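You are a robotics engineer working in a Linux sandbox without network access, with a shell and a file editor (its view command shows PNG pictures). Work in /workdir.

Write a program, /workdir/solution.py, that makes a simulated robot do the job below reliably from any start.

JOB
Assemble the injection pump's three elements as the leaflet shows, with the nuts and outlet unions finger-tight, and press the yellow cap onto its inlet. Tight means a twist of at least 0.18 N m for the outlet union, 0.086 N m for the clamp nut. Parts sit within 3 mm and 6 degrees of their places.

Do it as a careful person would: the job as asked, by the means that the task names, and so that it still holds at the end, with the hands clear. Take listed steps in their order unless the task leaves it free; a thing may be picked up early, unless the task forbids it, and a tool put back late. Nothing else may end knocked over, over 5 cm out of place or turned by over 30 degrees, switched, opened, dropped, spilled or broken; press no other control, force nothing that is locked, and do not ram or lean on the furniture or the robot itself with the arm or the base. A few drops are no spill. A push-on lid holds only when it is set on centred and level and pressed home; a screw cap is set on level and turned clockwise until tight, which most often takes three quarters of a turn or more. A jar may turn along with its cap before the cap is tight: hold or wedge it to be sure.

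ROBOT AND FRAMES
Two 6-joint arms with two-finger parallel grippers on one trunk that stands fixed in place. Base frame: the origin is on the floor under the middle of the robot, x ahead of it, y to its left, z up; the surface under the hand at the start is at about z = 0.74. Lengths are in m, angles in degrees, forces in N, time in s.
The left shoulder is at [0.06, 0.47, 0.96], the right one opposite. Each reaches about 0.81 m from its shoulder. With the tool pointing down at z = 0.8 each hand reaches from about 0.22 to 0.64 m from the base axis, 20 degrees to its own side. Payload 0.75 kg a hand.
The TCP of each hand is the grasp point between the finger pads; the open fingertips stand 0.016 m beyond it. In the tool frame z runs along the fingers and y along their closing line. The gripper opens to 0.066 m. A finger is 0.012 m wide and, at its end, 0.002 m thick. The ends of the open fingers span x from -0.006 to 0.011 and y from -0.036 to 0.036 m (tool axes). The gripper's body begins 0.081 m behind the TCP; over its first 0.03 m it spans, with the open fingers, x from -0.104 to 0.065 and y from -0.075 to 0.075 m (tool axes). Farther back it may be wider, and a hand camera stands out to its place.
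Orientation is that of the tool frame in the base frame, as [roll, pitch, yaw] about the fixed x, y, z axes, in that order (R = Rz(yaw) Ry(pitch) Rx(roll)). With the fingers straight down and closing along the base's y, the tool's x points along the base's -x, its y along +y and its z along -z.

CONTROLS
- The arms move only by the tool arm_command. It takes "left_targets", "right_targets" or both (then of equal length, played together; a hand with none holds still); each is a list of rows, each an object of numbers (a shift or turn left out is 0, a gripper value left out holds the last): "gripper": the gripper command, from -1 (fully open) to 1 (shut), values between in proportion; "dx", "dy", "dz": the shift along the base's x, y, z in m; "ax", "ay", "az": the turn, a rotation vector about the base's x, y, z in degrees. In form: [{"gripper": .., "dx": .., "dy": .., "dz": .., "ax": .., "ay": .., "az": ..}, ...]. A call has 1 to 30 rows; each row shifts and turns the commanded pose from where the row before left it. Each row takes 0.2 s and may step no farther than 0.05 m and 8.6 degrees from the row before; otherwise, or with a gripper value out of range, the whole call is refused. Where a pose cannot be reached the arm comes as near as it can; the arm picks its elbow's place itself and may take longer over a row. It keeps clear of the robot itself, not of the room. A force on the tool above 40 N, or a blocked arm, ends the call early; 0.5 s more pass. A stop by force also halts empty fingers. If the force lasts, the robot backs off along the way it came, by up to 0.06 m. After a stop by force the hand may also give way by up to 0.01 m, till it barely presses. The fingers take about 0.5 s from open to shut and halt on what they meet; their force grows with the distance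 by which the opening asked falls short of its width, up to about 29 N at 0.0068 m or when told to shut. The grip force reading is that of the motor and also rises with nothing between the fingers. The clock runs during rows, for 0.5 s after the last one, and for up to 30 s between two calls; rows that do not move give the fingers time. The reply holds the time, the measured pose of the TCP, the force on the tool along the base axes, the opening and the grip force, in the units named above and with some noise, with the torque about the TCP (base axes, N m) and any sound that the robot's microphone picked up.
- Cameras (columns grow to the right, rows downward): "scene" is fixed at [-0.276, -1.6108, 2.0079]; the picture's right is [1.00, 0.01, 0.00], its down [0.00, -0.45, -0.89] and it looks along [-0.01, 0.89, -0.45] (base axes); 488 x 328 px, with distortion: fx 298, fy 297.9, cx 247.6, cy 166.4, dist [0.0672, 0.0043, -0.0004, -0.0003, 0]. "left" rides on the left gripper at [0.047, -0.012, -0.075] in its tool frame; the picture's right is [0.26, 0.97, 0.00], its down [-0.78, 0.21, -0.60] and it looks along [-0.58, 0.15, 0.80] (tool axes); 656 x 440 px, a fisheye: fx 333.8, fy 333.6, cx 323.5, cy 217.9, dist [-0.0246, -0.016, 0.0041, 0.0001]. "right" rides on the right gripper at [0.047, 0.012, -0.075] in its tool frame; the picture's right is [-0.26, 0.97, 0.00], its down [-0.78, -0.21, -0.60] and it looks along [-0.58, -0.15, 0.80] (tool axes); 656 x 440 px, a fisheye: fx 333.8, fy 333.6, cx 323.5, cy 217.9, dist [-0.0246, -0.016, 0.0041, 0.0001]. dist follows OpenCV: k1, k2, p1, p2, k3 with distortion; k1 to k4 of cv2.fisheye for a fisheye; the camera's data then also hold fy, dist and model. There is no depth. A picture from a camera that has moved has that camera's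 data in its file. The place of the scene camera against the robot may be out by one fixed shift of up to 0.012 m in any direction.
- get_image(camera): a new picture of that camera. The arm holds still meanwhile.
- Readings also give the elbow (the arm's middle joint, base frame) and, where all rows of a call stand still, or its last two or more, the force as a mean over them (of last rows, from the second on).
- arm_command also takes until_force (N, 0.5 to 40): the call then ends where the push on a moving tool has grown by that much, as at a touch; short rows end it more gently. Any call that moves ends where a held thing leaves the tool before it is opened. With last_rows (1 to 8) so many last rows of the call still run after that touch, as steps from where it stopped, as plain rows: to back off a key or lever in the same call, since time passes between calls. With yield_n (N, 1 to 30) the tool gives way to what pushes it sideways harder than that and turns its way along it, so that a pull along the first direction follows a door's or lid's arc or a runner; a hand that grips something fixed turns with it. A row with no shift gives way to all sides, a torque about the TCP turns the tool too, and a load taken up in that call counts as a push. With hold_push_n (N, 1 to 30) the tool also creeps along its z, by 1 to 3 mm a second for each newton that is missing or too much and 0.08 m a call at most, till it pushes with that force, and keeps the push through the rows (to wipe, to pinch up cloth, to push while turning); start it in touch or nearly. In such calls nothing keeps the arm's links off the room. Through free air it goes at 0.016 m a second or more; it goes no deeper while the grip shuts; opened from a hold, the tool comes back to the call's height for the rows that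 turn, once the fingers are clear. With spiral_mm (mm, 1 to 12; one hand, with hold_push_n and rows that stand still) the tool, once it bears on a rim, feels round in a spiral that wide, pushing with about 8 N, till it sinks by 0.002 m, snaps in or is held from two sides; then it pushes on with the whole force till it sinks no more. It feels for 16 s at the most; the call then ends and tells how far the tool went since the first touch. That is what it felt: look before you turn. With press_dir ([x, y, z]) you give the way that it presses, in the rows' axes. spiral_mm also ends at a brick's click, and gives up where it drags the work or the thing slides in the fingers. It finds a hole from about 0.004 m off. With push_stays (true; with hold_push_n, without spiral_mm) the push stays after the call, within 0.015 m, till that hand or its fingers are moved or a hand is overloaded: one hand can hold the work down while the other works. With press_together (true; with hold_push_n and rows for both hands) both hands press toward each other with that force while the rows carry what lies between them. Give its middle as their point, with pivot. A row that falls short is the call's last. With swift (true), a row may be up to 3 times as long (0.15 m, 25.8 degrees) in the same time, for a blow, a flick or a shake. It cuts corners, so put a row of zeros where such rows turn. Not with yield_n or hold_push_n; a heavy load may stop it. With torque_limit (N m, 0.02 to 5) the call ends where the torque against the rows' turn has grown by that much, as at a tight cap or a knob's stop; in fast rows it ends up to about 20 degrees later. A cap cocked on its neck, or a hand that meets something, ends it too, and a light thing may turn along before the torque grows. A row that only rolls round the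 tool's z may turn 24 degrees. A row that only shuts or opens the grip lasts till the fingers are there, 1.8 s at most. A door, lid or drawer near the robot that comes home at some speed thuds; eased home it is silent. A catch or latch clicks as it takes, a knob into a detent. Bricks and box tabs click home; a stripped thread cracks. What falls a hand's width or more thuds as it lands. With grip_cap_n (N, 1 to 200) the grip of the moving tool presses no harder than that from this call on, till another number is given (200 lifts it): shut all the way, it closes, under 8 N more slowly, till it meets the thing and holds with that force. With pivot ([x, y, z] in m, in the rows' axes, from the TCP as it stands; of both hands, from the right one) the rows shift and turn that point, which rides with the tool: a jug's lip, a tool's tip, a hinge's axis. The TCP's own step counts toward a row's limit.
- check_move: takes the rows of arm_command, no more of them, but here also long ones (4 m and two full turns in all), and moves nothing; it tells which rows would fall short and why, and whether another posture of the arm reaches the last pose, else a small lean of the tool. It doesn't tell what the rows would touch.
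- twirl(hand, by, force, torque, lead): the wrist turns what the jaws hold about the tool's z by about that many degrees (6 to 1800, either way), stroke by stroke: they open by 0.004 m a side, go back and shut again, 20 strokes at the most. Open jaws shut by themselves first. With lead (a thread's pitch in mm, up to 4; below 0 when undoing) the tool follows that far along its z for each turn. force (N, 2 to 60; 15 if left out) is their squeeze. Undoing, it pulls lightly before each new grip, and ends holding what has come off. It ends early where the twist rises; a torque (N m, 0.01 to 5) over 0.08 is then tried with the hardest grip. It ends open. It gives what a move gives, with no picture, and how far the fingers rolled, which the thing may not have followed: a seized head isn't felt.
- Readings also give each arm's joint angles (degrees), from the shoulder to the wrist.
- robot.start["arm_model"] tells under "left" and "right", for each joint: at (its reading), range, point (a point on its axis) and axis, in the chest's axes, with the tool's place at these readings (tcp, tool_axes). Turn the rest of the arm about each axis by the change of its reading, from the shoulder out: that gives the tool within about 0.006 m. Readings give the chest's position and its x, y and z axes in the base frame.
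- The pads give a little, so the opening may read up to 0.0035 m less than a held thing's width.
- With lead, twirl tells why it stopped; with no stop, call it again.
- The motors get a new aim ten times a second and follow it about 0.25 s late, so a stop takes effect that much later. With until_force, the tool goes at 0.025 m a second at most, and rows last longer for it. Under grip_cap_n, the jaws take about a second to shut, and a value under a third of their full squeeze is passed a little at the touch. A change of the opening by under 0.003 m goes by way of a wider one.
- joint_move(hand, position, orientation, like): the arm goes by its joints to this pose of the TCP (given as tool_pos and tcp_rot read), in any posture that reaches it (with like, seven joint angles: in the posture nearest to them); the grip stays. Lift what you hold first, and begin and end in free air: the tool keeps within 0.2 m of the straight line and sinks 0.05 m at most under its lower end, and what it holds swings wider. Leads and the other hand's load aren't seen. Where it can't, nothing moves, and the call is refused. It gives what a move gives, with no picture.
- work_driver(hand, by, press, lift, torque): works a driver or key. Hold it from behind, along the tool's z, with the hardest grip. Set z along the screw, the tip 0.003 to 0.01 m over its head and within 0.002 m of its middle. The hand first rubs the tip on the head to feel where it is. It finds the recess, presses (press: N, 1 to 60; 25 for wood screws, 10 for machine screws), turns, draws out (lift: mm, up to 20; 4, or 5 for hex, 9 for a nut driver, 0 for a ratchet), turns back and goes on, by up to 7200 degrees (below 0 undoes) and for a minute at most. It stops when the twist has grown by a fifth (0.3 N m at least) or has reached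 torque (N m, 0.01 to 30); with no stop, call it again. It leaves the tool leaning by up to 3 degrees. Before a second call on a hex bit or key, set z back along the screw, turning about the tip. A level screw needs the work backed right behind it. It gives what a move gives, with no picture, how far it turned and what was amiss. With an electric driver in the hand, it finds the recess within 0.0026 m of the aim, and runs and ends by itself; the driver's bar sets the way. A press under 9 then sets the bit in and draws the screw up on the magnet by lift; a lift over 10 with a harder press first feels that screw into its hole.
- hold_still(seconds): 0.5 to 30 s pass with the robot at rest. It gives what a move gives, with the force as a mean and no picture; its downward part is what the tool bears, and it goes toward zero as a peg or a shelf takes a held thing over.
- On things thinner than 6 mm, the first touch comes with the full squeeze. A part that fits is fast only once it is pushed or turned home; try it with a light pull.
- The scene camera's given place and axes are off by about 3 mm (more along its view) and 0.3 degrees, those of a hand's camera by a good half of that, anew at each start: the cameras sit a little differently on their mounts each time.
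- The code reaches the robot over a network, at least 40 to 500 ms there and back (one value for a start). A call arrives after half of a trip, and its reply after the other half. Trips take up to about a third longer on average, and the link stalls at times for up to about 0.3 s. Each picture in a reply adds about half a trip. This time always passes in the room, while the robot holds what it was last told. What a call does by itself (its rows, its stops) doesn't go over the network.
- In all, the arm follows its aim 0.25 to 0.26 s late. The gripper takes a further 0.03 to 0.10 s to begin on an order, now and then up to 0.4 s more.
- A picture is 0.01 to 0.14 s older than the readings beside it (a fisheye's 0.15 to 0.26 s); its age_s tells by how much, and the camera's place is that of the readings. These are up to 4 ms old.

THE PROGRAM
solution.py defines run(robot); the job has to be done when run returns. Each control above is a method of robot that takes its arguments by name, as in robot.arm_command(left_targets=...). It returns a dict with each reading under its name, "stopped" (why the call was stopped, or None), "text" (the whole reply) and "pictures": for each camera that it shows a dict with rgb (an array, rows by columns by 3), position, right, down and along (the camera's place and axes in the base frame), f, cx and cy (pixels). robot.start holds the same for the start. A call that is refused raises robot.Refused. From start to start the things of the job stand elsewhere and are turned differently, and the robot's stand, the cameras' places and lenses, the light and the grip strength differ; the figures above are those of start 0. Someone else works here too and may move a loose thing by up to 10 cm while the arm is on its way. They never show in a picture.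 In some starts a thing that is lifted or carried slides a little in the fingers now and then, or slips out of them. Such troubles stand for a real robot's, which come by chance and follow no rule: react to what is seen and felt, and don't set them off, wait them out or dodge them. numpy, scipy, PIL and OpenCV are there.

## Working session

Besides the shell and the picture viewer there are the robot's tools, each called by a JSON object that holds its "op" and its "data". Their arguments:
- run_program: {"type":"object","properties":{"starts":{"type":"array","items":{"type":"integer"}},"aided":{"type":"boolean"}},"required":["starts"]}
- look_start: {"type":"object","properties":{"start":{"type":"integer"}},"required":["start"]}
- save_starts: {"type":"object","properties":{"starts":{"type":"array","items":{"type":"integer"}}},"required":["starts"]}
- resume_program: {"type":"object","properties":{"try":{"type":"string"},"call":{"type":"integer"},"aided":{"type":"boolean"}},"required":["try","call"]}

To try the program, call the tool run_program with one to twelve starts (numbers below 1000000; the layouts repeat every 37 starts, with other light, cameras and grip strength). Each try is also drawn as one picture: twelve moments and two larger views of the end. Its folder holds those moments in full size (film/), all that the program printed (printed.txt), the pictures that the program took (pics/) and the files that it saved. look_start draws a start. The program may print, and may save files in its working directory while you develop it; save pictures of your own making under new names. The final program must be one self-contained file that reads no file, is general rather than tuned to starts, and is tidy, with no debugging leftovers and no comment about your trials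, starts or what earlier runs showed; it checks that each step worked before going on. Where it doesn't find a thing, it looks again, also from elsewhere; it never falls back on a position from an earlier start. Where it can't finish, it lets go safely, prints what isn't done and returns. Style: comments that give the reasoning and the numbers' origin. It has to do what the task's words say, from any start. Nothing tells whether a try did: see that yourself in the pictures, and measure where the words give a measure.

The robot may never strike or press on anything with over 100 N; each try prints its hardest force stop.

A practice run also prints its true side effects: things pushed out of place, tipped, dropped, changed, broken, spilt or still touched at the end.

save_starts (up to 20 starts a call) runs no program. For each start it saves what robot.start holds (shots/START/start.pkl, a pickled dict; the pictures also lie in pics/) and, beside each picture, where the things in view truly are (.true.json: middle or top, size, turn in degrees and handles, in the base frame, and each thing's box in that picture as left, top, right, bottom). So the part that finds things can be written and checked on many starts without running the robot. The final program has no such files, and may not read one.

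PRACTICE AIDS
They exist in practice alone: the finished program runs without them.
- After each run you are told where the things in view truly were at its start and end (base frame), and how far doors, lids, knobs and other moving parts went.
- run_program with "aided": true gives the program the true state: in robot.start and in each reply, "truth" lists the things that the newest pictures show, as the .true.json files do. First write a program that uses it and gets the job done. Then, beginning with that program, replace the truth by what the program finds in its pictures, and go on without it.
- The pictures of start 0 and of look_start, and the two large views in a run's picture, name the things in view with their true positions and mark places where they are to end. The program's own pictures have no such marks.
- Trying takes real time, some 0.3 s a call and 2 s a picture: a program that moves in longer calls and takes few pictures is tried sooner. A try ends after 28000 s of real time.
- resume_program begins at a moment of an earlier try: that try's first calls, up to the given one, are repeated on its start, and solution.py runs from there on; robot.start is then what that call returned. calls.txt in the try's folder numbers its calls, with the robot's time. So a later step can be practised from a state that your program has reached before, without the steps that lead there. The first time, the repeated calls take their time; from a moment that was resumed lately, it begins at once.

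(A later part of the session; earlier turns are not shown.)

```bash
cd /workdir; cat src/55_plan.py src/70_job.py
```

```text
# ---------------------------------------------------------------- choosing how to grip

SPARE = 14 * MM         # how much wider than a part the jaws open
STAND_OFF = 65 * MM     # from here the camera sees a part whole, just below the fingertips
STROKE = 60 * DEG       # from one pair of a hexagon's flats to the next
SPINS = np.arange(36) * 10 * DEG

# grip: the tool's pose in the part's frame. width: the part's between the pads. goal: its pose when put down.
Plan = collections.namedtuple('Plan', 'merit arm part grip width goal')


def best(plans):
    """The plan of the highest merit, or one with no arm if none will do."""
    return max([Plan(-np.inf, *[None] * 5), *plans], key=lambda plan: plan.merit)


def backed(tool, distance):
    return tool @ pose((0, 0, -distance))


def heading_of(tool):
    return np.arctan2(-tool[0, 1], tool[1, 1])


def grips(kind, anyhow):
    """Ways to grip a part: tool pose, width, and turns of that round the part, each with what speaks against it.

    To be fitted, a part is held near its top with the camera underneath, and a hexagon by its flats.
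    Just to be moved or stood up, it may be held anyhow."""
    if kind is PLATE:
        # Across the plate near its middle, or its weight would swing it. The hand leans along it, and to fit
        # it also to the side, which keeps the shoulder off its stop. On the bare table it has to grip high.
        ways = itertools.product((-6, -10, -14), (0, 5.5), (50, 46, 54), (10, 6, 14))
        for offset, height, lean, side in [(0, 5.5, lean, 0) for lean in range(0, 51, 10)] if anyhow else ways:
            grip = pose(np.array([0, offset, height]) * MM, rot_y(-side * DEG) @ leaning(90 * DEG, lean * DEG))
            against = (abs(offset + 6) + height + abs(lean - 50) + abs(side - 10)) / 3 * (not anyhow)
            yield grip @ pose(-PAD), kind.width, [(0, against), (np.pi, against)]
        return
    for rank, (height, width) in enumerate(kind.holds if anyhow else kind.holds[:1]):
        leans = range(15, 56, 5)
        if anyhow:      # from the end that the hold is nearer to, or from the side
            leans = [*range(-50, 65, 5), 75, 90] if height > 0.4 * kind.height else range(125, 181, 10)
        askew = np.abs(wrap(SPINS, STROKE)) / DEG * (kind.period == STROKE and rank == 0)
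        for lean in leans:
            # The steeper the camera looks down, the better it sees into holes.
            against = min(abs(lean - 15) / 15, 2.5) - 1 + 2 * rank + askew / 5
            spins = [pair for pair, off in zip(zip(SPINS, against), askew) if anyhow or off < 1]
            yield pose(height * UP, leaning(0, lean * DEG)) @ pose(-PAD), width, spins


class Planner(Bench):
    """Rates ways to pick a part up and put it down."""

    def clearance(self, tools, opening, but=None):
        points = gripper_points(round(opening, 3))
        floor = TABLE - 5 * MM * (points[:, 2] > 0)       # only the fingertips may brush the table
        return room(np.array([apply(tool, points) for tool in tools]), self.bodies(but), 8 * MM, floor).min()

    def rate(self, arm, part, tool, width, rise=45 * MM, sweep=0):
        """Merit of a grip, with the ways there and away and with a sweep round the part's axis.

        It is the room for the gripper in mm, up to 8, less something for a stretched or twisted arm."""
        if tool[2, 2] > -np.cos(65 * DEG) or not comfortable(arm.joints_for(tool)):
            return -np.inf
        pad = pose(apply(tool, PAD))
        tools = [tool, backed(tool, 20 * MM), backed(tool, STAND_OFF), lifted(tool, rise)]
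        tools += [pad @ spun(share * sweep) @ inverse(pad) @ tool for share in (-0.5, -0.25, 0.25, 0.5) if sweep]
        joints = list(itertools.takewhile(comfortable, map(arm.joints_for, tools)))
        if len(joints) < len(tools):
            return -np.inf
        elbow, wrist = np.min(joints, 0)[[2, 4]] / DEG
        twist = abs(wrap(heading_of(tool) - bearing(arm.hand, tool[:3, 3]))) / DEG
        return (self.clearance(tools, width + SPARE, part) / MM
                + min(elbow - 50, 0) / 5 + min(wrist - 30, 0) / 8 - min(twist, 80) / 40)

    def plan(self, arm, part, goals, drawback, anyhow=False, **way):
        """The best way for an arm to take a part to one of the goals, turned about its own axis as need be."""
        options = []
        for grip, width, spins in grips(part.kind, anyhow):
            puts = [(self.rate(arm, part, goal @ grip, width, **way), goal) for goal in goals]
            puts = [(put, goal) for put, goal in puts if put > -3]
            for spin, against in spins if puts else ():
                pick = self.rate(arm, part, part.pose @ spun(spin) @ grip, width)
                options += [Plan(min(pick, put) + (pick + put) / 4 - against - drawback(goal @ spun(-spin)),
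                                 arm, part, spun(spin) @ grip, width, goal @ spun(-spin))
                            for put, goal in puts if pick > -3]
        return best(options)

    def plan_fitting(self, parts, place):
        """The best way to take one of these parts straight to a place on the pump."""
        def drawback(goal):
            return np.inf if place.kind.keyed and abs(wrap(yaw_of(inverse(home) @ goal), np.pi)) > DEG else 0

        home = self.pump @ lifted(place.pose, 0 if place.pitch else place.stop)
        goals = [home @ spun(spin) for spin in SPINS]
        return best(self.plan(arm, part, goals, drawback, rise=place.entry + 12 * MM, sweep=STROKE * bool(place.pitch))
                    for arm in self.arms.values() for part in parts)

    def free_spot(self, part):
        """A bare spot in the middle of the table, where both arms reach well."""
        def clearance(spot):
            points = apply(pose(spot + 10 * MM * UP, self.pump[:3, :3]), part.kind.points * [1, 1, 0])
            return room(points, self.bodies(part), 70 * MM, floor=0)

        return max((np.array([x, y, TABLE]) for y in (0.02, -0.02, 0.06, -0.07, 0.11, -0.12) for x in (0.38, 0.35)),
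                   key=clearance)

    def rests(self, part, on_side, spin=0):
        """Poses in which a part can be put down: upright, and perhaps on its side with this spin's heading down.

        The plate has its rack instead, where the fingers can reach below it."""
        kind, spot, stances = part.kind, self.free_spot(part), [np.eye(4)]
        if on_side and kind is not PLATE:
            stances.append(kind.stances[1] @ spun(-90 * DEG - spin))
        return ([pose(spot, self.pump[:3, :3] @ rot_z(yaw)) @ pose(Part(kind, stance).middle * (UP - 1)) @ stance
                 for stance in stances for yaw in SPINS]
                + [rack.pose @ spun(half) for rack in self.racks if rack.kind is kind is PLATE for half in (0, np.pi)])

    def plan_shift(self, part):
        """The best way to make a part handier. That is upright at the free spot, and turned as on the pump.

        It may take a step on its side to get there, best with its foot pointing away from the robot."""
        def disorder(placed):
            if kind is PLATE and placed[2, 3] > TABLE + 10 * MM:        # on its rack
                return -4
            away = 4 * (np.linalg.norm((Part(kind, placed).middle - spot)[:2]) > 40 * MM)
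            if Part(kind, placed).stands:
                return away + kind.keyed * abs(wrap(yaw_of(inverse(self.pump) @ placed), np.pi)) / (15 * DEG)
            return away + 16 + 4 * placed[0, 2] + 12 * (tilt_of(placed) > 135 * DEG)

        def drawback(goal):
            return disorder(goal) if disorder(goal) < present - 1 else np.inf

        kind, spot = part.kind, self.free_spot(part)
        present = np.inf if part.pose[2, 3] > self.pump[2, 3] - 50 * MM else disorder(part.pose)
        goals = self.rests(part, on_side=not part.stands)
        return best(self.plan(arm, part, goals, drawback, anyhow=True) for arm in self.arms.values())


# ---------------------------------------------------------------- the job

# The leaflet's order. The middle union goes first, while its neighbours are not yet in the way.
PLACES = ([Place(BARREL, 0, y, -36, entry=36, stop=0) for y in ELEMENTS]
          + [Place(PLATE, 0, 0, 7, entry=23, stop=7)]
          + [Place(NUT, 0, y, 13, entry=16, stop=7.6, pitch=1.25) for y in STUDS]
          + [Place(SEAT, 0, y, 11, entry=13, stop=5) for y in ELEMENTS]
          + [Place(VALVE, 0, y, 19, entry=14, stop=2) for y in ELEMENTS]
          + [Place(SPRING, 0, y, 40, entry=6, stop=0) for y in ELEMENTS[::-1]]
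          + [Place(UNION, 0, y, 17, entry=41, stop=6, pitch=1.5) for y in (0, -50, 50)]
          + [Place(CAP, *INLET, -15, entry=13, stop=5)])


class Job(Hands):
    def __init__(self, robot):
        super().__init__(robot)
        self.begun = None       # the plan by which a part may have been left at the present place

    def bring(self, place):
        """Pick up a part for a place with an arm that can put it there. Gives the plan followed."""
        for _ in range(6):
            if self.missing() != self.unfound or not any(part.kind is place.kind for part in self.loose):
                self.hunt()
            parts = [part for part in self.loose if part.kind is place.kind]
            if not parts:
                raise Trouble('no %s was found' % place.kind.name)
            plan = self.plan_fitting(parts, place)
            note('plan', plan.merit)
            # With less than about 2 mm of room, it is worth moving the part or a neighbour first.
            shift = self.detour(parts, plan) if plan.merit < 2 else None
            if shift:
                self.set_down(shift.arm, self.fetch(shift).goal)
            elif plan.arm:
                return self.fetch(plan)
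            else:
                break
        raise Trouble('no %s can be gripped' % place.kind.name)

    def detour(self, parts, plan):
        """A plan to make one of these parts handier, or else to clear a neighbour away. None if that is no better."""
        near = sorted((other for other in self.loose if other not in parts and not other.kind.holder),
                      key=lambda other: min(np.linalg.norm(other.middle - part.middle) for part in parts))
        for chosen in (parts, near[:1]):
            shift = best(map(self.plan_shift, chosen))
            if shift.arm and (not plan.arm or shift.merit > max(plan.merit, 0)):
                return shift

    def insert(self, plan, place):
        """Lower the held part to its stop."""
        def tool(height):
            return lifted(home, height) @ inverse(arm.held.pose)

        arm, turned = plan.arm, spun(yaw_of(inverse(self.pump) @ plan.goal))
        home = self.pump @ place.pose @ turned
        self.focus = home[:3, 3]
        self.travel(arm, tool(place.entry + 30 * MM))
        for again in range(3):
            arm.glide(tool(place.entry + 8 * MM), 7 * MM)
            home = self.gauge(arm, place, both=again) @ place.pose @ turned
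            lowest = tool(place.stop)
            if self.clearance([lowest], arm.width) < -4 * MM or not comfortable(arm.joints_for(lowest), 5 * DEG):
                raise Trouble('the %s sits badly in the jaws' % place.kind.name)
            self.begun, arm.heard = plan._replace(goal=home), ''
            if self.sink(arm, place, home):
                return
        raise Trouble('the %s does not go in' % place.kind.name)

    def fasten(self, plan, place):
        """Fasten the part that is held at its stop, and let go. Tells whether it is fast."""
        arm, fast = plan.arm, True
        if place.pitch:
            # Half a stroke with a light push starts the thread.
            start = lifted(plan.goal, place.stop - 3 * MM)
            arm.follow(arm.path_for(start @ spun(-share * STROKE / 2) @ inverse(arm.held.pose) for share in eased(8)))
            arm.held = None
            fast = self.run_down(plan, place, place.stop - place.pitch / 12, STROKE / 2)
        for force in (4, 8, 12, 16) if place.kind is CAP else ():
            if 'snap' not in arm.heard:
                arm.press(force)
                note('pressed', force, arm.heard)
        self.let_go(arm)
        return arm.heard.rfind('snap') > arm.heard.rfind('pop') if place.kind is CAP else fast

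    def sightings(self, arm, place):
        """What is seen at a place: first from where the hand has let go, then from farther off."""
        if place.kind is not PLATE:
            yield self.locate(arm.look(), place)
        for swing in (-15, 15):
            yield self.locate(self.peer(arm, place, swing * DEG), place)

    def settle(self, plan, place, fast):
        """See that the part at a place is home. One on its thread is turned on; any other is loose again."""
        arm, kind = self.use(plan.arm.hand), place.kind
        for _ in range(3):
            seen = None
            for sighting in self.sightings(arm, place):
                seen = seen if sighting is None else sighting
                if sighting is not None and (not fast or np.linalg.norm(gap(seen, place.pose)[:3]) < 2.8 * MM):
                    break
            if seen is None:
                break
            height = seen[2, 3] - place.pose[2, 3]
            if fast and np.linalg.norm(gap(seen, place.pose)[:3]) < 2.8 * MM:
                self.record(place, Part(kind, place.pose @ spun(yaw_of(seen) * (not kind.keyed))))
                return
            if not place.pitch or height > place.stop + 3 * MM:
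                self.loose.append(Part(kind, self.pump @ pose(seen[:3, 3], rot_z(yaw_of(seen)))))
                break
            height, first = np.clip(height, 0, place.stop), wrap(yaw_of(inverse(plan.goal) @ self.pump @ seen), STROKE)
            tool = lifted(plan.goal, height) @ plan.grip
            self.travel(arm, backed(tool, STAND_OFF), kind.width + SPARE)
            arm.glide(tool, 7 * MM)
            fast = self.run_down(plan, place, height - 1 * MM, first)       # the height seen may be 1 mm out
            self.let_go(arm)
        else:
            raise Trouble('the %s does not come tight' % kind.name)
        self.begun = None
        raise Trouble('the %s is not in its place' % kind.name)

    def attempt(self, place):
        fast = not place.pitch and place.kind is not CAP
        if not (self.begun and place.kind in self.missing()):
            self.begun = None
            self.insert(self.bring(place), place)
            fast = self.fasten(self.begun, place)
        self.settle(self.begun, place, fast)

    def withdraw(self, arm):
        """Get a hand away from whatever it was at, with its part if it still has that."""
        held, arm.held = arm.held, None
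        if held:
            arm.jaws(0)
        if held and arm.width > EMPTY:
            arm.held = held
        else:
            self.focus = apply(arm.tool, PAD) if held else self.focus
            arm.jaws(arm.opening or min(arm.width + SPARE, FULL_OPENING))
        away = lifted(arm.tool, 50 * MM) if arm.held else backed(arm.tool, 40 * MM)
        if comfortable(arm.joints_for(away), 8 * DEG) and away[2, 3] < TABLE + 0.3:
            arm.glide(away, 4 * MM)
        if arm.held:
            self.in_hand(arm, arm.look())

    def clear_hands(self):
        """After trouble: withdraw, and put down what is still held."""
        for arm in self.arms.values():
            if not arm.parked:
                self.withdraw(arm)
        for arm in self.arms.values():
            if arm.held:
                part, grip = arm.held, inverse(arm.held.pose)
                goal = max(self.rests(part, True, heading_of(grip)),       # upright if the grip allows
                           key=lambda goal: self.rate(arm, part, goal @ grip, arm.width) + 10 * goal[2, 2])
                self.set_down(self.use(arm.hand), goal)

    def mount(self, place):
        """Try a place up to ten times, but not beyond the same trouble three times in a row."""
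        self.begun, troubles = None, []
        while len(troubles) < 10 and troubles[-3:] != troubles[-1:] * 3 or not troubles:
            try:
                if troubles:
                    self.clear_hands()
                return self.attempt(place)
            except Trouble as trouble:
                troubles.append(str(trouble))
                print('%s: %s' % (place.name, trouble))
                note_trouble(self)
        raise Trouble('the %s could not be fitted' % place.name)

    def retire(self):
        """Put down what is held and take both hands away."""
        for _ in range(3):
            try:
                self.clear_hands()
                for arm in self.arms.values():
                    self.park(arm)
                return
            except Trouble as trouble:
                print('Clearing the hands: %s' % trouble)


def run(robot):
    job = Job(robot)
    try:
        job.survey()
        for place in PLACES:
            job.mount(place)
    except Trouble as trouble:
        print('Stopped: %s. Not done: %s.' % (trouble, ', '.join(place.name for place in PLACES if place not in job.built)))
    job.retire()
```

```bash
cd /workdir; cat src/60_handle.py
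```

```text
# ---------------------------------------------------------------- picking a part up and putting it in

class Place:
    """Where a part belongs, in the pump's frame. Given in mm, kept in m.

    entry: the height above its home at which it can first touch something.
    stop: the height at which it is let go, or at which its thread takes."""

    def __init__(self, kind, x, y, z, entry, stop, pitch=0):
        self.kind, self.pose = kind, pose(np.array([x, y, z]) * MM)
        self.entry, self.stop, self.pitch = entry * MM, stop * MM, pitch * MM
        self.name = kind.name + (' at y = %d mm' % y if kind.count > 1 else '')


class Hands(Planner):
    """The moves that handle one part."""

    def inspect(self, view, part):
        """Measure a loose part anew from close up. Since it was last seen, it may have been moved."""
        kind = part.kind
        turns = (0, 20, -20) if kind.period == STROKE else (0,)
        starts = [start @ spun(angle * DEG) for angle in turns for start in around(part.pose, 3.5 * MM)]
        fit = best_fit([view], kind.shape, starts, part.prior(), self.bodies(part))
        note('inspect', gap(fit.pose, part.pose) * U6, fit.match, fit.count, Truth(view, kind, fit.pose, self))
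        if not fit.sure(0.45, 15):
            self.loose.remove(part)
            self.refuted.append(part)
            raise Trouble('the %s is no longer where it was' % kind.name)
        for rack in self.racks:
            rack.pose = fit.pose if rack.pose is part.pose else rack.pose
        part.pose = fit.pose

    def fetch(self, plan):
        """Pick a part up. Gives the plan for the rest of its way."""
        arm, part, kind = self.use(plan.arm.hand), plan.part, plan.part.kind
        note('fetch', arm.hand, kind.name, plan.merit, np.arccos(-plan.grip[2, 2]) / DEG, heading_of(plan.goal @ plan.grip) / DEG, tilt_of(part.pose) / DEG, tilt_of(plan.goal) / DEG)
        self.focus = part.middle
        self.travel(arm, backed(part.pose @ plan.grip, STAND_OFF), plan.width + SPARE)
        self.inspect(arm.look(), part)
        tool = part.pose @ plan.grip
        arm.glide(lifted(tool, 1 * MM), 7 * MM)
        arm.hone(tool, PAD, 1.2 * MM, 1.5 * MM)
        arm.rest()
        arm.jaws(0)
        note('closed', arm.width / MM, gap(arm.tool, tool) * U6)
        self.loose.remove(part)
        if not 0.5 < arm.width / plan.width < 1.5:
            self.refuted.append(part)
            raise Trouble('the jaws did not close on the %s as they should' % kind.name)
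        # The jaws have centred it, and turned a hexagon to lie flat on them.
        held = inverse(arm.tool) @ part.pose
        held[1, 3] -= apply(held, apply(plan.grip, PAD))[1]
        turned = spun(wrap(heading_of(plan.grip), STROKE) * (kind.period == STROKE and plan.width == kind.width))
        arm.held = Part(kind, held @ turned)
        arm.glide(lifted(arm.tool, 40 * MM), 4 * MM)
        self.in_hand(arm, arm.look())
        return plan._replace(goal=plan.goal @ turned)

    def in_hand(self, arm, view):
        """Measure the held part. It can slide down between the pads, and a heavy one can swing there."""
        kind, expected = arm.held.kind, arm.tool @ arm.held.pose
        across, pad = arm.tool[:3, 1], apply(arm.tool, PAD)
        ahead = np.cross(across, UP) / np.linalg.norm(np.cross(across, UP))
        axes = np.c_[ahead, across, np.cross(ahead, across)]
        prior = about(np.diag(1 / np.array([1 * MM, 0.25 * MM, 1.5 * MM, 1 * DEG, 2 * DEG, 2 * DEG]) ** 2),
                      axes, pad - expected[:3, 3])

        def starts(slides, swings):
            return [pose(pad + axes[:, 2] * slide * MM, turn(across * swing * DEG)) @ pose(-pad) @ expected
                    for swing in swings for slide in slides]

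        whole = View(view.picture, view.camera)     # the part lies in front of the fingers
        fit = best_fit([whole], kind.shape, starts((0, -2, 2, -4, 4, -6, -8), [0]), prior)
        if fit.match < 0.5 and kind.mass > 0.1:
            fit = best_fit([whole], kind.shape, starts((0, -3, -6), sorted(range(-30, 31, 4), key=abs)), prior, fit=fit)
        note('in hand', gap(fit.pose, expected) * U6, fit.match, fit.count, Truth(view, kind, fit.pose, self))
        if fit.sure(0.38, 15):
            arm.held.pose = inverse(arm.tool) @ fit.pose
        return whole

    def pump_in(self, view, part):
        """The pump's pose as this picture has it, which cancels what is left of the arm's errors here."""
        fit = Fit([view], self.assembly, self.pump, firm(1.5 * MM, 0.15 * DEG), [(part.kind.shape, part.pose)],
                  reaches=(6, 4, 3, 2))
        note('pump', gap(fit.pose, self.pump) * U6, fit.match, fit.count)
        return fit.pose if fit.sure(0.4, 60) else self.pump

    def peer(self, arm, place, swing):
        """A picture of a place from some way off, from a direction swung out to the arm's side."""
        middle = apply(self.pump @ place.pose, (place.kind.height + place.entry / 2) * UP)
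        heading = bearing(arm.hand, middle) - MIRROR[arm.hand] * swing
        return self.pictures(arm, [facing(middle, heading, 35 * DEG, 0, 0.235)])[0]

    def gauge(self, arm, place, both):
        """Measure the held part, and give the pump's pose as this arm has to go by it.

        One camera tells depth poorly, so the other one may be asked as well. The plate needs that one
        alone, as it hides the pump from the hand that holds it."""
        kind, pump, views = place.kind, self.pump, []
        view = arm.look()
        whole = self.in_hand(arm, view)
        held = Part(kind, arm.tool @ arm.held.pose)
        if kind is not PLATE:
            pump, views = self.pump_in(view, held), [whole]
        if both or kind is PLATE:
            view = self.peer(self.other(arm), place, 15 * DEG)
            self.use(arm.hand)
            view.camera = pump @ inverse(self.pump_in(view, held)) @ view.camera
            for hull in finger_hulls(arm.width):
                view.cover(apply(inverse(view.camera) @ arm.tool, hull), 1)
            fit = best_fit(views + [view], kind.shape, around(held.pose, 2.5 * MM, (0, 1, 2)), firm(2 * MM, 1 * DEG),
                           [(self.assembly, pump)])
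            note('watched', gap(fit.pose, held.pose) * U6, fit.match, fit.count)
            if fit.sure(0.4, 40):
                arm.held.pose = inverse(arm.tool) @ fit.pose
        return pump

    def set_down(self, arm, goal):
        """Put the held part on the table or its rack. One put on its side may roll, and is looked for again."""
        part = Part(arm.held.kind, goal)
        self.focus = part.middle
        self.travel(arm, lifted(goal, 30 * MM) @ inverse(arm.held.pose))
        self.in_hand(arm, arm.look())
        tool = goal @ inverse(arm.held.pose)
        arm.glide(lifted(tool, 6 * MM), 6 * MM)
        arm.hone(lifted(tool, 5 * MM), PAD, 1.5 * MM, 3 * MM)
        arm.glide(lifted(tool, -2.5 * MM), 3 * MM)
        placed = arm.tool @ arm.held.pose
        note('down', gap(placed, goal) * U6)
        self.let_go(arm)
        if part.stands:
            self.loose.append(Part(part.kind, pose([*placed[:2, 3], goal[2, 3]], rot_z(yaw_of(placed)))))

    def let_go(self, arm):
        arm.rest()
        arm.held = None
        arm.jaws(min(arm.width + SPARE, FULL_OPENING))
        arm.glide(backed(arm.tool, STAND_OFF))

    def sink(self, arm, place, home):
        """Go down in stages, so that a part caught on a rim bears a few newtons only, and rub it free."""
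        def height():
            return (arm.tool @ arm.held.pose)[2, 3] - home[2, 3]

        def tool(level):
            return lifted(home, level) @ inverse(arm.held.pose)

        arm.hone(tool(place.entry + 4 * MM), arm.held.pose[:3, 3], 0.6 * MM, 2 * MM, place.kind.radius * place.kind.keyed)
        radii, goal, lowest = [1 * MM, 1.7 * MM, 2.4 * MM], place.entry + 1 * MM, place.stop - 2 * MM
        while goal > lowest:
            goal = max(goal - 11 * MM, lowest)
            arm.glide(tool(goal), 2.5 * MM)
            note('  at', goal / MM, gap(arm.tool @ arm.held.pose, home)[:5] * U6[:5])
            while height() > goal + 4.5 * MM:
                if not radii:
                    return False
                self.rub(arm, tool(max(goal - 1 * MM, height() - 6 * MM)), radii.pop(0))
                arm.glide(tool(goal - 1 * MM), 2.5 * MM)
                note('  rubbed', gap(arm.tool @ arm.held.pose, home)[:5] * U6[:5])
        return True

    def rub(self, arm, tool, radius):
        """Move the held part round in a small circle, turning it a little to and fro."""
        foot = pose(apply(tool, arm.held.pose[:3, 3]))
        twist = min(radius / arm.held.kind.radius, 3 * DEG) * arm.held.kind.keyed
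        moves = [pose(radius * rot_z(a)[:, 0], rot_z(twist * np.sin(2.5 * a))) for a in np.arange(12) * 45 * DEG]
        arm.follow(arm.path_for(foot @ move @ inverse(foot) @ tool for move in moves))

    def locate(self, view, place):
        """The part's pose in the pump's frame if it is anywhere between its entry and its home, or None."""
        kind = place.kind
        pump = self.pump_in(view, Part(kind, self.pump @ place.pose))
        turns = np.arange(4) * STROKE / 4 if kind.period == STROKE else [0]
        starts = [pump @ lifted(place.pose, height) @ spun(yaw)
                  for height in np.arange(0, place.entry + 2 * MM, 2.5 * MM) for yaw in turns]
        fit = best_fit([view], kind.shape, starts, firm([1 * MM, 1 * MM, 1.5 * MM], 2 * DEG, 8 * DEG), [(self.assembly, pump)])
        note('locate', gap(inverse(pump) @ fit.pose, place.pose) * U6, fit.match, fit.count, Truth(view, kind, fit.pose, self))
        # The black barrel and the glossy union show their edges less clearly than the rest.
        return inverse(pump) @ fit.pose if fit.sure(0.44 if kind in (BARREL, UNION) else 0.55, 35) else None

    def swing(self, arm, placed, grip, first, last):
        """Joint angles that carry a grip round its part's axis, from one angle to another."""
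        rows = 2 + int(abs(last - first) / (14 * DEG))
        shares = (eased(rows) + np.linspace(0, 1, rows + 1)[1:]) / 2
        return arm.path_for(placed @ spun(first + share * (last - first)) @ grip for share in shares)

    def run_down(self, plan, place, height, first):
        """Turn a nut or union down its thread, flat by flat. Tells whether it came tight.

        height: about how far it has to go. first: the angle at which the jaws now meet its flats.
        The arm leans too far to use its roll joint, so the whole hand swings round the thread. When the
        part stops, its corners force the jaws apart, which takes the full grip times the length of a flat:
        0.2 N m for the nut and 0.4 N m for the union, twice what is asked. For the last strokes the hand
        goes in thirds, so as to stop at the first sign of that."""
        arm, kind, last, lift = plan.arm, place.kind, -STROKE / 2, 0
        for _ in range(int(6 * height / place.pitch) + 20):
            placed, careful = lifted(plan.goal, max(height, 0) + lift), height < place.pitch / 2
            arm.rest()
            back = self.swing(arm, placed, plan.grip, wrap(heading_of(arm.tool) - heading_of(placed @ plan.grip)), first)
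            on = [] if careful else self.swing(arm, placed, plan.grip, first, last)
            # The jaws take three rows to open clear of the corners, and three to shut.
            arm.play([arm.aim] + arm.aims_for(back + back[-1:] * 3 + on),
                     [kind.width + 11 * MM] * (len(back) + 3) + [0] * (len(on) + 1), swift=True)
            widths, high = [arm.width], apply(arm.tool, PAD)[2] - apply(placed @ plan.grip, PAD)[2] + lift
            torques = [arm.reply[arm.hand + '_torque'][2]]
            if not 0.85 < arm.width / kind.width < 1.25:
                note('~ off', height / MM, arm.width / MM, high / MM)
                return False        # the jaws are not on the hexagon
            angles = np.linspace(first, last, 2 + int((first - last) / (21 * DEG)))
            for before, after in zip(angles, angles[1:]) if careful else ():
                arm.follow(self.swing(arm, placed, plan.grip, before, after))
                widths.append(arm.width)
                torques.append(arm.reply[arm.hand + '_torque'][2])
                # While the part turns freely, the width keeps within 0.3 mm and the torque under 0.2 N m.
                if arm.width > min(widths) + 0.55 * MM or arm.reply[arm.hand + '_torque'][2] > 0.45:
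                    note('~ tight', height / MM, np.array(widths) / MM, np.array(torques) * 100, high / MM, Truth(arm, kind, plan.goal, self))
                    return True
            note('~', height / MM, np.array(widths) / MM, np.array(torques) * 100, high / MM, lift / MM, Truth(arm, kind, plan.goal, self))
            height -= place.pitch * (first - last) / (2 * np.pi)
            first, lift = STROKE / 2, np.clip(lift - 0.5 * high, -4 * MM, 4 * MM)
        return False
```

```bash
cd /workdir; cat dev/harness.py dev/mock.py
```

```text
import sys; sys.path[:0]=['/workdir','/workdir/dev']
import pickle,time,io,os,json,traceback
import lib
from lib import *
np.set_printoptions(precision=2,suppress=True,linewidth=170)
U6=np.repeat([1000,1/DEG],3)
TRUE_PUMP=np.array([0.565,0.030,0.863])
class Tap:
    """logs every call; pictures go to separate files"""
    cur=None
    def __init__(s,robot,n=0):
        s._r=robot; s.start=robot.start; s.Refused=robot.Refused; s.log=[]; s.t0=time.time(); s.state=robot.start; s.n=n; s.truth={}; s.wait=0; s.pics=0; Tap.cur=s
    def __getattr__(s,name):
        f=getattr(s._r,name)
        def g(**k):
            t=time.time()
            try: r=f(**k)
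            except s.Refused as e: s.n+=1; note('REFUSED',name,str(e)[:200]); raise
            s.n+=1; s.wait+=time.time()-t
            if 'left_tool_pos' in r: s.state=r
            if name=='get_image': s.last=r; s.pics+=1
            if r.get('heard') or r.get('stopped') or any('reach' in a for a in r): note('!!',name,r.get('heard'),r.get('stopped'),[a for a in r if 'reach' in a])
            s.log.append((s.n,name,{a:(b if not a.endswith('targets') else np.array([list(x.values()) for x in b],np.float32)) for a,b in k.items()},{a:b for a,b in r.items() if a not in('pictures','text') or (a=='text' and r.get('stopped'))},time.time()-t)); return r
        return g
    def save(s): pickle.dump(s.log,open('log.pkl','wb')); print('wall %.0f (robot %.0f) cpu %.0f calls %d pics %d'%(time.time()-s.t0,s.wait,time.process_time(),s.n,s.pics))
KN={k.name:k for k in KINDS}
def pid(o):
    if isinstance(o,Tap): return 'robot'
    if isinstance(o,Kind): return 'kind:'+o.name
    if isinstance(o,Place): return 'plac:%d'%PLACES.index(o)
class P(pickle.Pickler): persistent_id=staticmethod(pid)
def dump(o,f):
    with open(f,'wb') as h: P(h).dump(o)
def undump(f,robot=None):
    u=pickle.Unpickler(open(f,'rb')); u.persistent_load=lambda p: robot if p=='robot' else KN[p[5:]] if p[:4]=='kind' else PLACES[int(p[5:])] if p[:4]=='plac' else KN[p[5:]].holder; return u.load()
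def checkpoint(job,name,R): dump((R.n,job),'ck_%s.pkl'%name); note('== ck',name,'call',R.n,'t',R.state.get('t'),'wall',int(time.time()-R.t0))
def resume(robot,name=None):
    """finds the newest checkpoint of this start whose readings match robot.start"""
    import glob
    if not robot.start.get('t'): return Tap(robot),None,None
    st=os.getcwd().split('_')[-1]; best=None
    for f in sorted(glob.glob('/workdir/runs/*_%s/ck_%s.pkl'%(st,name or '*')),key=os.path.getmtime,reverse=True)[:300]:
        R=Tap(robot)
        try: n,job=undump(f,R)
        except Exception as e: continue
        rep=max((a.reply for a in job.arms.values()),key=lambda r:r['t'])
        d=max(np.abs(np.array(rep[h+'_tool_pos'])-robot.start[h+'_tool_pos']).max() for h in HANDS)*1000+abs(rep['t']-robot.start['t'])/max(10,0.03*rep['t'])
        if best is None or d<best[0]-0.3: best=(d,f,R,n,job)
    if best is None or best[0]>8: raise SystemExit('no checkpoint for t=%s %s'%(robot.start['t'],best and best[:2]))
    d,f,R,n,job=best; R.n=n; Tap.cur=R; print('resumed from',f[14:],'%.1f'%d)
    job.__class__=Job
    class Z: start=pickle.load(open('/workdir/shots/0/start.pkl','rb'))
    for k,v in Job(Z).__dict__.items(): job.__dict__.setdefault(k,v)
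    for a in job.arms.values():
        for k,v in Arm(Z,a.hand).__dict__.items(): a.__dict__.setdefault(k,v)
        a.read(robot.start); a.aim=None; a.trim=np.zeros(6)
    return R,job,os.path.basename(f)[3:-4]
_look=Arm.look
def look(self):
    v=_look(self); R=self.robot
    if isinstance(R,Tap):
        v.n=R.n; v.truth=R.last.get('truth'); J=getattr(Tap,'job',None)
        os.makedirs('v',exist_ok=True); dump(dict(hand=self.hand,picture=v.picture,camera=v.camera,clear=np.packbits(v.clear),q=v.q,tool=self.tool,width=self.width,held=self.held,truth=v.truth,mount=self.mount,
            world=J and (J.pump,J.loose,list(J.built.values()),J.racks)),'v/%04d.pkl'%R.n)
    return v
Arm.look=look
def loadview(run,n):
    import glob
    d=undump(glob.glob(f'/workdir/runs/{run}*/v/%04d.pkl'%n if '_' not in run else f'/workdir/runs/{run}/v/%04d.pkl'%n)[0]); v=View(d['picture'],d['camera']); v.clear=np.unpackbits(d['clear']).reshape(440,656)
    for k in ('hand','q','tool','width','held','truth','mount','world'): setattr(v,k,d.get(k))
    v.n=n; return v
def viewlist(run):
    import glob
    return sorted(int(os.path.basename(f)[:4]) for f in glob.glob(f'/workdir/runs/{run}*/v/*.pkl' if '_' not in run else f'/workdir/runs/{run}/v/*.pkl'))
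def truth(v,name):
    T=v.reply.get('truth') if isinstance(v,Arm) else [t for w in v for t in w.truth or []] if isinstance(v,list) else getattr(v,'truth',None)
    return [(t['centre'],t['yaw'],t.get('tilt'),t['foot_top_z']) for t in (T or []) if name.split()[-1] in t['name'].split()[-1]]
def fmt(x): return ('%.2f'%x if abs(x)>0.07 or x==0 else '%.4f'%x) if isinstance(x,float) else '['+' '.join('%.1f'%y for y in x.round(1)+0)+']' if isinstance(x,np.ndarray) else str(x)
OUT=[None]
def note(*w):
    line='%s '%(Tap.cur.n if Tap.cur else '')+' '.join(map(fmt,w))
    if OUT[0]: OUT[0].write(line+'\n'); OUT[0].flush()
    else: print(line)
def Truth(v,kind,placed,B):
    """true centre minus that of this pose (mm, pump axes); true yaw, tilt; true foot height over the pump's top"""
    T=truth(v,kind.name)
    if not T: return 'T-'
    q=apply(inverse(B.pump),apply(placed,kind.height/2*UP))+TRUE_PUMP
    t=min(T,key=lambda t:np.linalg.norm(np.array(t[0])-q)); d=(np.array(t[0])-q)*1000
    return 'T%s y%d t%s z%d'%(fmt(d),t[1],t[2],round((t[3][0]-TRUE_PUMP[2])*1000)) if np.linalg.norm(d)<130 else 'T--'
def note_trouble(B):
    note('TROUBLE',traceback.format_exc().strip().split('\n')[-1][:200],[l.split(' in ')[-1] for l in traceback.format_exc().split('\n') if 'File' in l])
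    if Tap.cur: checkpoint(B,'trouble%d'%Tap.cur.n,Tap.cur)
lib.note=note; lib.U6=U6; lib.Truth=Truth; lib.note_trouble=note_trouble
def full(robot,only=None,drops={},noscrew=(),limit=9e9):
    """the whole job, going on after failures"""
    OUT[0]=open('notes.txt','w'); R,B,name=resume(robot); failed=[]
    try:
        if B is None:
            Tap.job=B=Job(R); B.todo=list(range(len(PLACES))); B.survey(); note('missing',[k.name for k in B.missing()]); checkpoint(B,'survey',R)
        Tap.job=B
        if not hasattr(B,'todo'): B.todo=list(range(len(B.built),len(PLACES)))
        if name and name.startswith('trouble'): B.clear_hands()
        while B.todo:
            k=B.todo[0]; place=PLACES[k]
            if (only is None or k in only) and not any(f.kind is PLATE and place.kind is NUT or np.allclose(f.pose[:2,3],place.pose[:2,3]) and f.kind is not PLATE and place.kind is not PLATE for f in failed):
                note('-----',place.name); Tap.drop=drops.get(k); Tap.noscrew=k in noscrew
                try: B.mount(place)
                except Exception as e:
                    print('FAILED',place.name,repr(e)[:150]); note('FAILED',traceback.format_exc()); failed.append(place)
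                    if not any(p.kind is place.kind for p in B.loose): place.kind.count-=1
                    try: B.clear_hands()
                    except Exception as e: note('FAILED to clear',repr(e))
                    if len(failed)>3: break
                if time.time()-R.t0>limit: break
            B.todo.pop(0); checkpoint(B,'p%02d'%k,R)
        B.retire()
        print('built',len(B.built))
    finally: R.save()
_search=Bench.search
def search(self,views):
    import fcntl
    with open('/tmp/search%d.lock'%(os.getpid()%3),'w') as f:
        fcntl.flock(f,fcntl.LOCK_EX); return _search(self,views)
Bench.search=search

# practice drops, and leaving threads out
Tap.drop=None; Tap.noscrew=False; Tap.armed=False
_insert=Job.insert; _follow=Arm.follow; _fasten=Job.fasten; _settle=Job.settle
def insert(self,plan,place):
    Tap.armed=Tap.drop is not None
    return _insert(self,plan,place)
def follow(self,path):
    if Tap.armed and self.held and len(path)>6:
        cut=max(1,int(len(path)*Tap.drop)); Tap.drop=None; Tap.armed=False; held=self.held; aims=self.aims_for(path[:cut+2]); self.held=None
        try: self.play(aims,[0]*(cut-1)+[min(self.width+12*MM,FULL_OPENING)]*(len(aims)-cut+1))
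        finally: self.held=held; note('DROP',held.kind.name,apply(self.tool,PAD)/MM)
        raise Trouble('practice drop')
    return _follow(self,path)
def fasten(self,plan,place):
    if Tap.noscrew: self.let_go(plan.arm); return True
    return _fasten(self,plan,place)
def settle(self,plan,place,fast):
    if Tap.noscrew: return self.record(place,Part(place.kind,lifted(place.pose,place.stop)))
    return _settle(self,plan,place,fast)
Job.insert=insert; Arm.follow=follow; Job.fasten=fasten; Job.settle=settle
# kinematic dry run of the job's logic on stored layouts
import sys; sys.path[:0]=['/workdir','/workdir/dev']
from harness import *
import harness,glob
class Robot:
    class Refused(Exception): pass
    def __init__(s,n):
        s.start=pickle.load(open(f'/workdir/shots/{n}/start.pkl','rb')); s.r=dict(s.start); s.cmd={h:forward(h,read_joints(s.start,h)) for h in HANDS}; s.kind=None; s.calls=0; s.least=1
    def go(s,h):
        q=backward(h,s.cmd[h]); assert q is not None,'unreachable'
        a=s.job.arms[h]; sag,band=a.statics(q); q=q+sag-a.trim; q=np.clip(a.q,q-band,q+band); T=forward(h,q); s.r=dict(s.r,stopped=None)
        s.r.update({h+'_tool_pos':list(T[:3,3]),h+'_tcp_rot':list(Rotation.from_matrix(T[:3,:3]).as_euler('xyz',degrees=True)),h+'_joint angles':list(np.insert(q/DEG,2,0))}); return s.r
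    def joint_move(s,hand,position,orientation,like):
        s.calls+=1; s.cmd[hand]=pose(position,Rotation.from_euler('xyz',orientation,degrees=True).as_matrix()); return s.go(hand)
    def arm_command(s,**k):
        s.calls+=1; h=[x for x in HANDS if x+'_targets' in k][0]; assert 0<len(k[h+'_targets'])<=30
        for r in k[h+'_targets']:
            d=np.array([r[x] for x in 'dx dy dz ax ay az'.split()]); assert np.linalg.norm(d[:3])<0.05*(3 if k.get('swift') else 1) and np.linalg.norm(d[3:])<8.6*(3 if k.get('swift') else 1),d
            s.cmd[h]=nudge(s.cmd[h],d*np.repeat([1,DEG],3))
        w=(1-r['gripper'])/2*FULL_OPENING
        s.r[h+'_grip_width']=w if w>1e-4 else s.width+np.random.uniform(-1,0.5)*MM
        r=s.go(h); r['heard']='snap' if 'hold_push_n' in k else ''; return r
class FakeFit:
    def __init__(s,views,prisms,start,*a,**k): s.pose=start; s.match=0.7; s.count=200
    def sure(s,*a): return True
lib.Fit=FakeFit
class FakeView:
    picture=None; camera=np.eye(4)
    def __init__(s,*a): pass
    def cover(s,*a): pass
lib.View=FakeView
def look(self): self.rest(); return FakeView()
Arm.look=look
_fetch=Hands.fetch
def fetch(self,plan):
    plan.arm.robot.width=plan.width; print(' %s%s:%.1f/%.0f'%(plan.arm.hand[0],plan.part.kind.name.split()[-1][:3],plan.merit,np.degrees(np.arctan2(-plan.grip[2,0],-plan.grip[2,2]))),end=''); return _fetch(self,plan)
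Hands.fetch=fetch
def layout(n):
    th={}
    if n<10:
        for t in pickle.load(open(f'/workdir/dev/sv{n}.pkl','rb'))[2]: th[t['name'],tuple(t['centre'])]=t
    else:
        for f in glob.glob(f'/workdir/shots/{n}/pics/*.true.json'):
            J=json.load(open(f))
            for t in (J if isinstance(J,list) else J['things']): th[t['name'],tuple(t['centre'])]=t
    return list(th.values())
def make(n):
    R=Robot(n); B=R.job=Job(R); rs=np.random.RandomState(n); sh=np.r_[rs.uniform(-10,10,2)*MM,0]
    B.calibration.pump=pose(TRUE_PUMP+sh)
    for t in layout(n):
        K=[k for k in KINDS if k.name.split()[-1]==t['name'].split()[-1]]
        if K:
            K=K[0]; p=Part(K,pose(np.r_[t['centre'][:2],t['foot_top_z'][0]]+sh,rot_z((t['yaw']+90)*DEG))); B.loose.append(p)
            if K.holder: B.racks.append(Part(K,p.pose))
    return R,B
if __name__=='__main__':
  for n in map(int,sys.argv[1:]):
    harness.OUT[0]=open('/tmp/mock%d.txt'%n,'w'); R,B=make(n); t=time.time(); print('\n#',n,[(k.name,c) for k,c in B.missing().items()],end='')
    B.hunt=lambda *a:None
    for place in PLACES:
        if any(p.kind is place.kind for p in B.loose):
            try: B.mount(place); print(' |',end='')
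            except Trouble as e: print('FAIL',e)
    print(' calls',R.calls,'%.0fs'%(time.time()-t))
```

```bash
sleep 200; cat /tmp/a.txt /tmp/b.txt; grep -c . /tmp/mock6.txt; grep -E "plan|fetch" /tmp/mock6.txt | head -70
```

```text
# 0 [] lbar:9.8/45 | lbar:10.9/35 | lbar:11.2/25 | runi:12.2/15 rpla:2.2/50 | rnut:9.1/35 | rnut:12.2/5 lnut:10.0/30 | lsea:9.6/45 | lsea:10.2/35 | lsea:11.3/25 | lval:6.9/40 | lval:8.2/30 | lval:9.3/25 | rspr:6.3/55 | rspr:9.7/50 | rspr:10.2/40 | luni:5.0/35 | runi:9.9/45 | runi:7.4/60 luni:10.9/30 | lcap:13.0/15 | calls 699 158s

# 1 [] lbar:9.8/45 | lbar:10.9/35 | lbar:11.3/25 | rpla:2.7/50 | rnut:9.1/30 | rnut:12.6/15 lnut:11.5/20 | lsea:9.6/45 | lsea:10.4/35 | lsea:11.1/25 | lval:7.0/40 | lval:8.3/30 | lval:9.4/25 | rspr:6.6/55 | rspr:9.8/50 | rspr:10.2/35 | runi:12.4/15 luni:6.0/30 | runi:9.6/40 | runi:11.6/10 luni:10.6/25 | lcap:12.8/15 | calls 687 171s

# 2 [] lbar:9.6/45 | lbar:10.8/35 | lbar:11.0/30 | rpla:4.0/50 | rnut:9.8/30 | rnut:11.9/10 lnut:10.7/20 | lsea:9.2/45 | lsea:10.3/35 | lsea:10.0/35 | lval:6.7/45 | lval:7.9/35 | lval:9.1/25 | rspr:7.9/55 | rspr:9.8/45 | rspr:10.2/35 | luni:3.7/35 | runi:9.8/40 | runi:12.8/15 luni:10.2/30 | lcap:12.9/15 | calls 670 69s

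# 3 [] lbar:9.8/45 | lbar:10.9/35 | lbar:11.2/25 | rpla:2.2/50 | rnut:9.1/35 | rnut:12.5/10 lnut:11.5/20 | lsea:9.6/45 | lsea:10.3/35 | lsea:11.2/25 | lval:6.9/40 | lval:8.2/30 | lval:9.3/25 | rspr:6.3/55 | rspr:9.7/50 | rspr:10.1/40 | luni:5.3/35 | runi:9.4/40 | runi:12.7/15 luni:10.3/25 | lcap:13.0/15 | calls 704 57s

# 4 [] lbar:9.8/45 | lbar:10.8/35 | lbar:11.0/30 | runi:12.3/15 runi:12.2/15 runi:11.2/25 rnut:12.9/15 rspr:12.6/15 rspr:12.8/15clamp plate: no clamp plate can be gripped
 rspr:12.2/20 rnut:9.7/20 rpla:0.9/50 | rnut:9.0/35 | lnut:7.7/20 | lsea:9.2/45 | lsea:10.3/35 | lsea:10.8/30 | lval:6.6/45 | lval:7.8/35 | lval:9.0/25 | lspr:11.0/30 | lspr:10.1/35 | rspr:10.1/40 | luni:3.8/35 | runi:9.2/45 | luni:10.3/30 | lcap:12.9/15 | calls 786 160s
465
 plan 9.72
 fetch left barrel 9.72 45.00 -40.00 0.00 0.00
 plan 10.65
 fetch left barrel 10.65 35.00 -40.00 0.00 0.00
 plan 11.00
 fetch left barrel 11.00 30.00 -50.00 0.00 0.00
 plan 1.53
 fetch right outlet union 12.49 15.00 60.00 0.00 0.00
 plan 1.53
 fetch right clamp nut 12.59 15.00 50.00 0.00 0.00
 plan 1.53
 fetch right outlet union 10.64 25.00 60.00 0.00 0.00
 plan 1.53
 fetch right delivery spring 12.87 15.00 50.00 0.00 0.00
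 plan 1.53
 fetch right delivery spring 12.62 15.00 50.00 0.00 0.00
 plan 1.53
 fetch right delivery spring 12.90 15.00 60.00 0.00 0.00
 plan 1.53
 fetch right outlet union 12.09 10.00 50.00 0.00 0.00
 plan 1.53
 fetch right clamp nut 9.71 15.00 120.00 0.00 0.00
 plan 1.53
 fetch right clamp plate 1.53 51.41 90.00 0.00 0.00
 plan 9.00
 fetch right clamp nut 9.00 35.00 40.00 0.00 0.00
 plan 1.57
 fetch right clamp nut 10.22 15.00 50.00 0.00 0.00
 plan -inf
 fetch right delivery spring 11.45 15.00 90.00 0.00 0.00
 plan -inf
 plan -inf
 plan -inf
 plan 8.91
 fetch left valve seat 8.91 45.00 -40.00 0.00 0.00
 plan 10.03
 fetch left valve seat 10.03 35.00 -40.00 0.00 0.00
 plan 5.39
 fetch left valve seat 5.39 30.00 -40.00 0.00 0.00
 plan 6.59
 fetch left delivery valve 6.59 45.00 -40.00 0.00 0.00
 plan 7.75
 fetch left delivery valve 7.75 35.00 -40.00 0.00 0.00
 plan 8.99
 fetch left delivery valve 8.99 25.00 -40.00 0.00 0.00
 plan 11.03
 fetch left delivery spring 11.03 30.00 -40.00 0.00 0.00
 plan 10.02
 fetch left delivery spring 10.02 35.00 -40.00 0.00 0.00
 plan 10.15
 fetch right delivery spring 10.15 40.00 40.00 0.00 0.00
 plan 3.11
 fetch left outlet union 3.11 35.00 -40.00 0.00 0.00
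 plan 9.27
 fetch right outlet union 9.27 40.00 40.00 0.00 0.00
 plan 10.98
 fetch left outlet union 10.98 30.00 -40.00 0.00 0.00
 plan 11.19
 fetch left dust cap 11.19 20.00 -40.00 0.00 0.00
```

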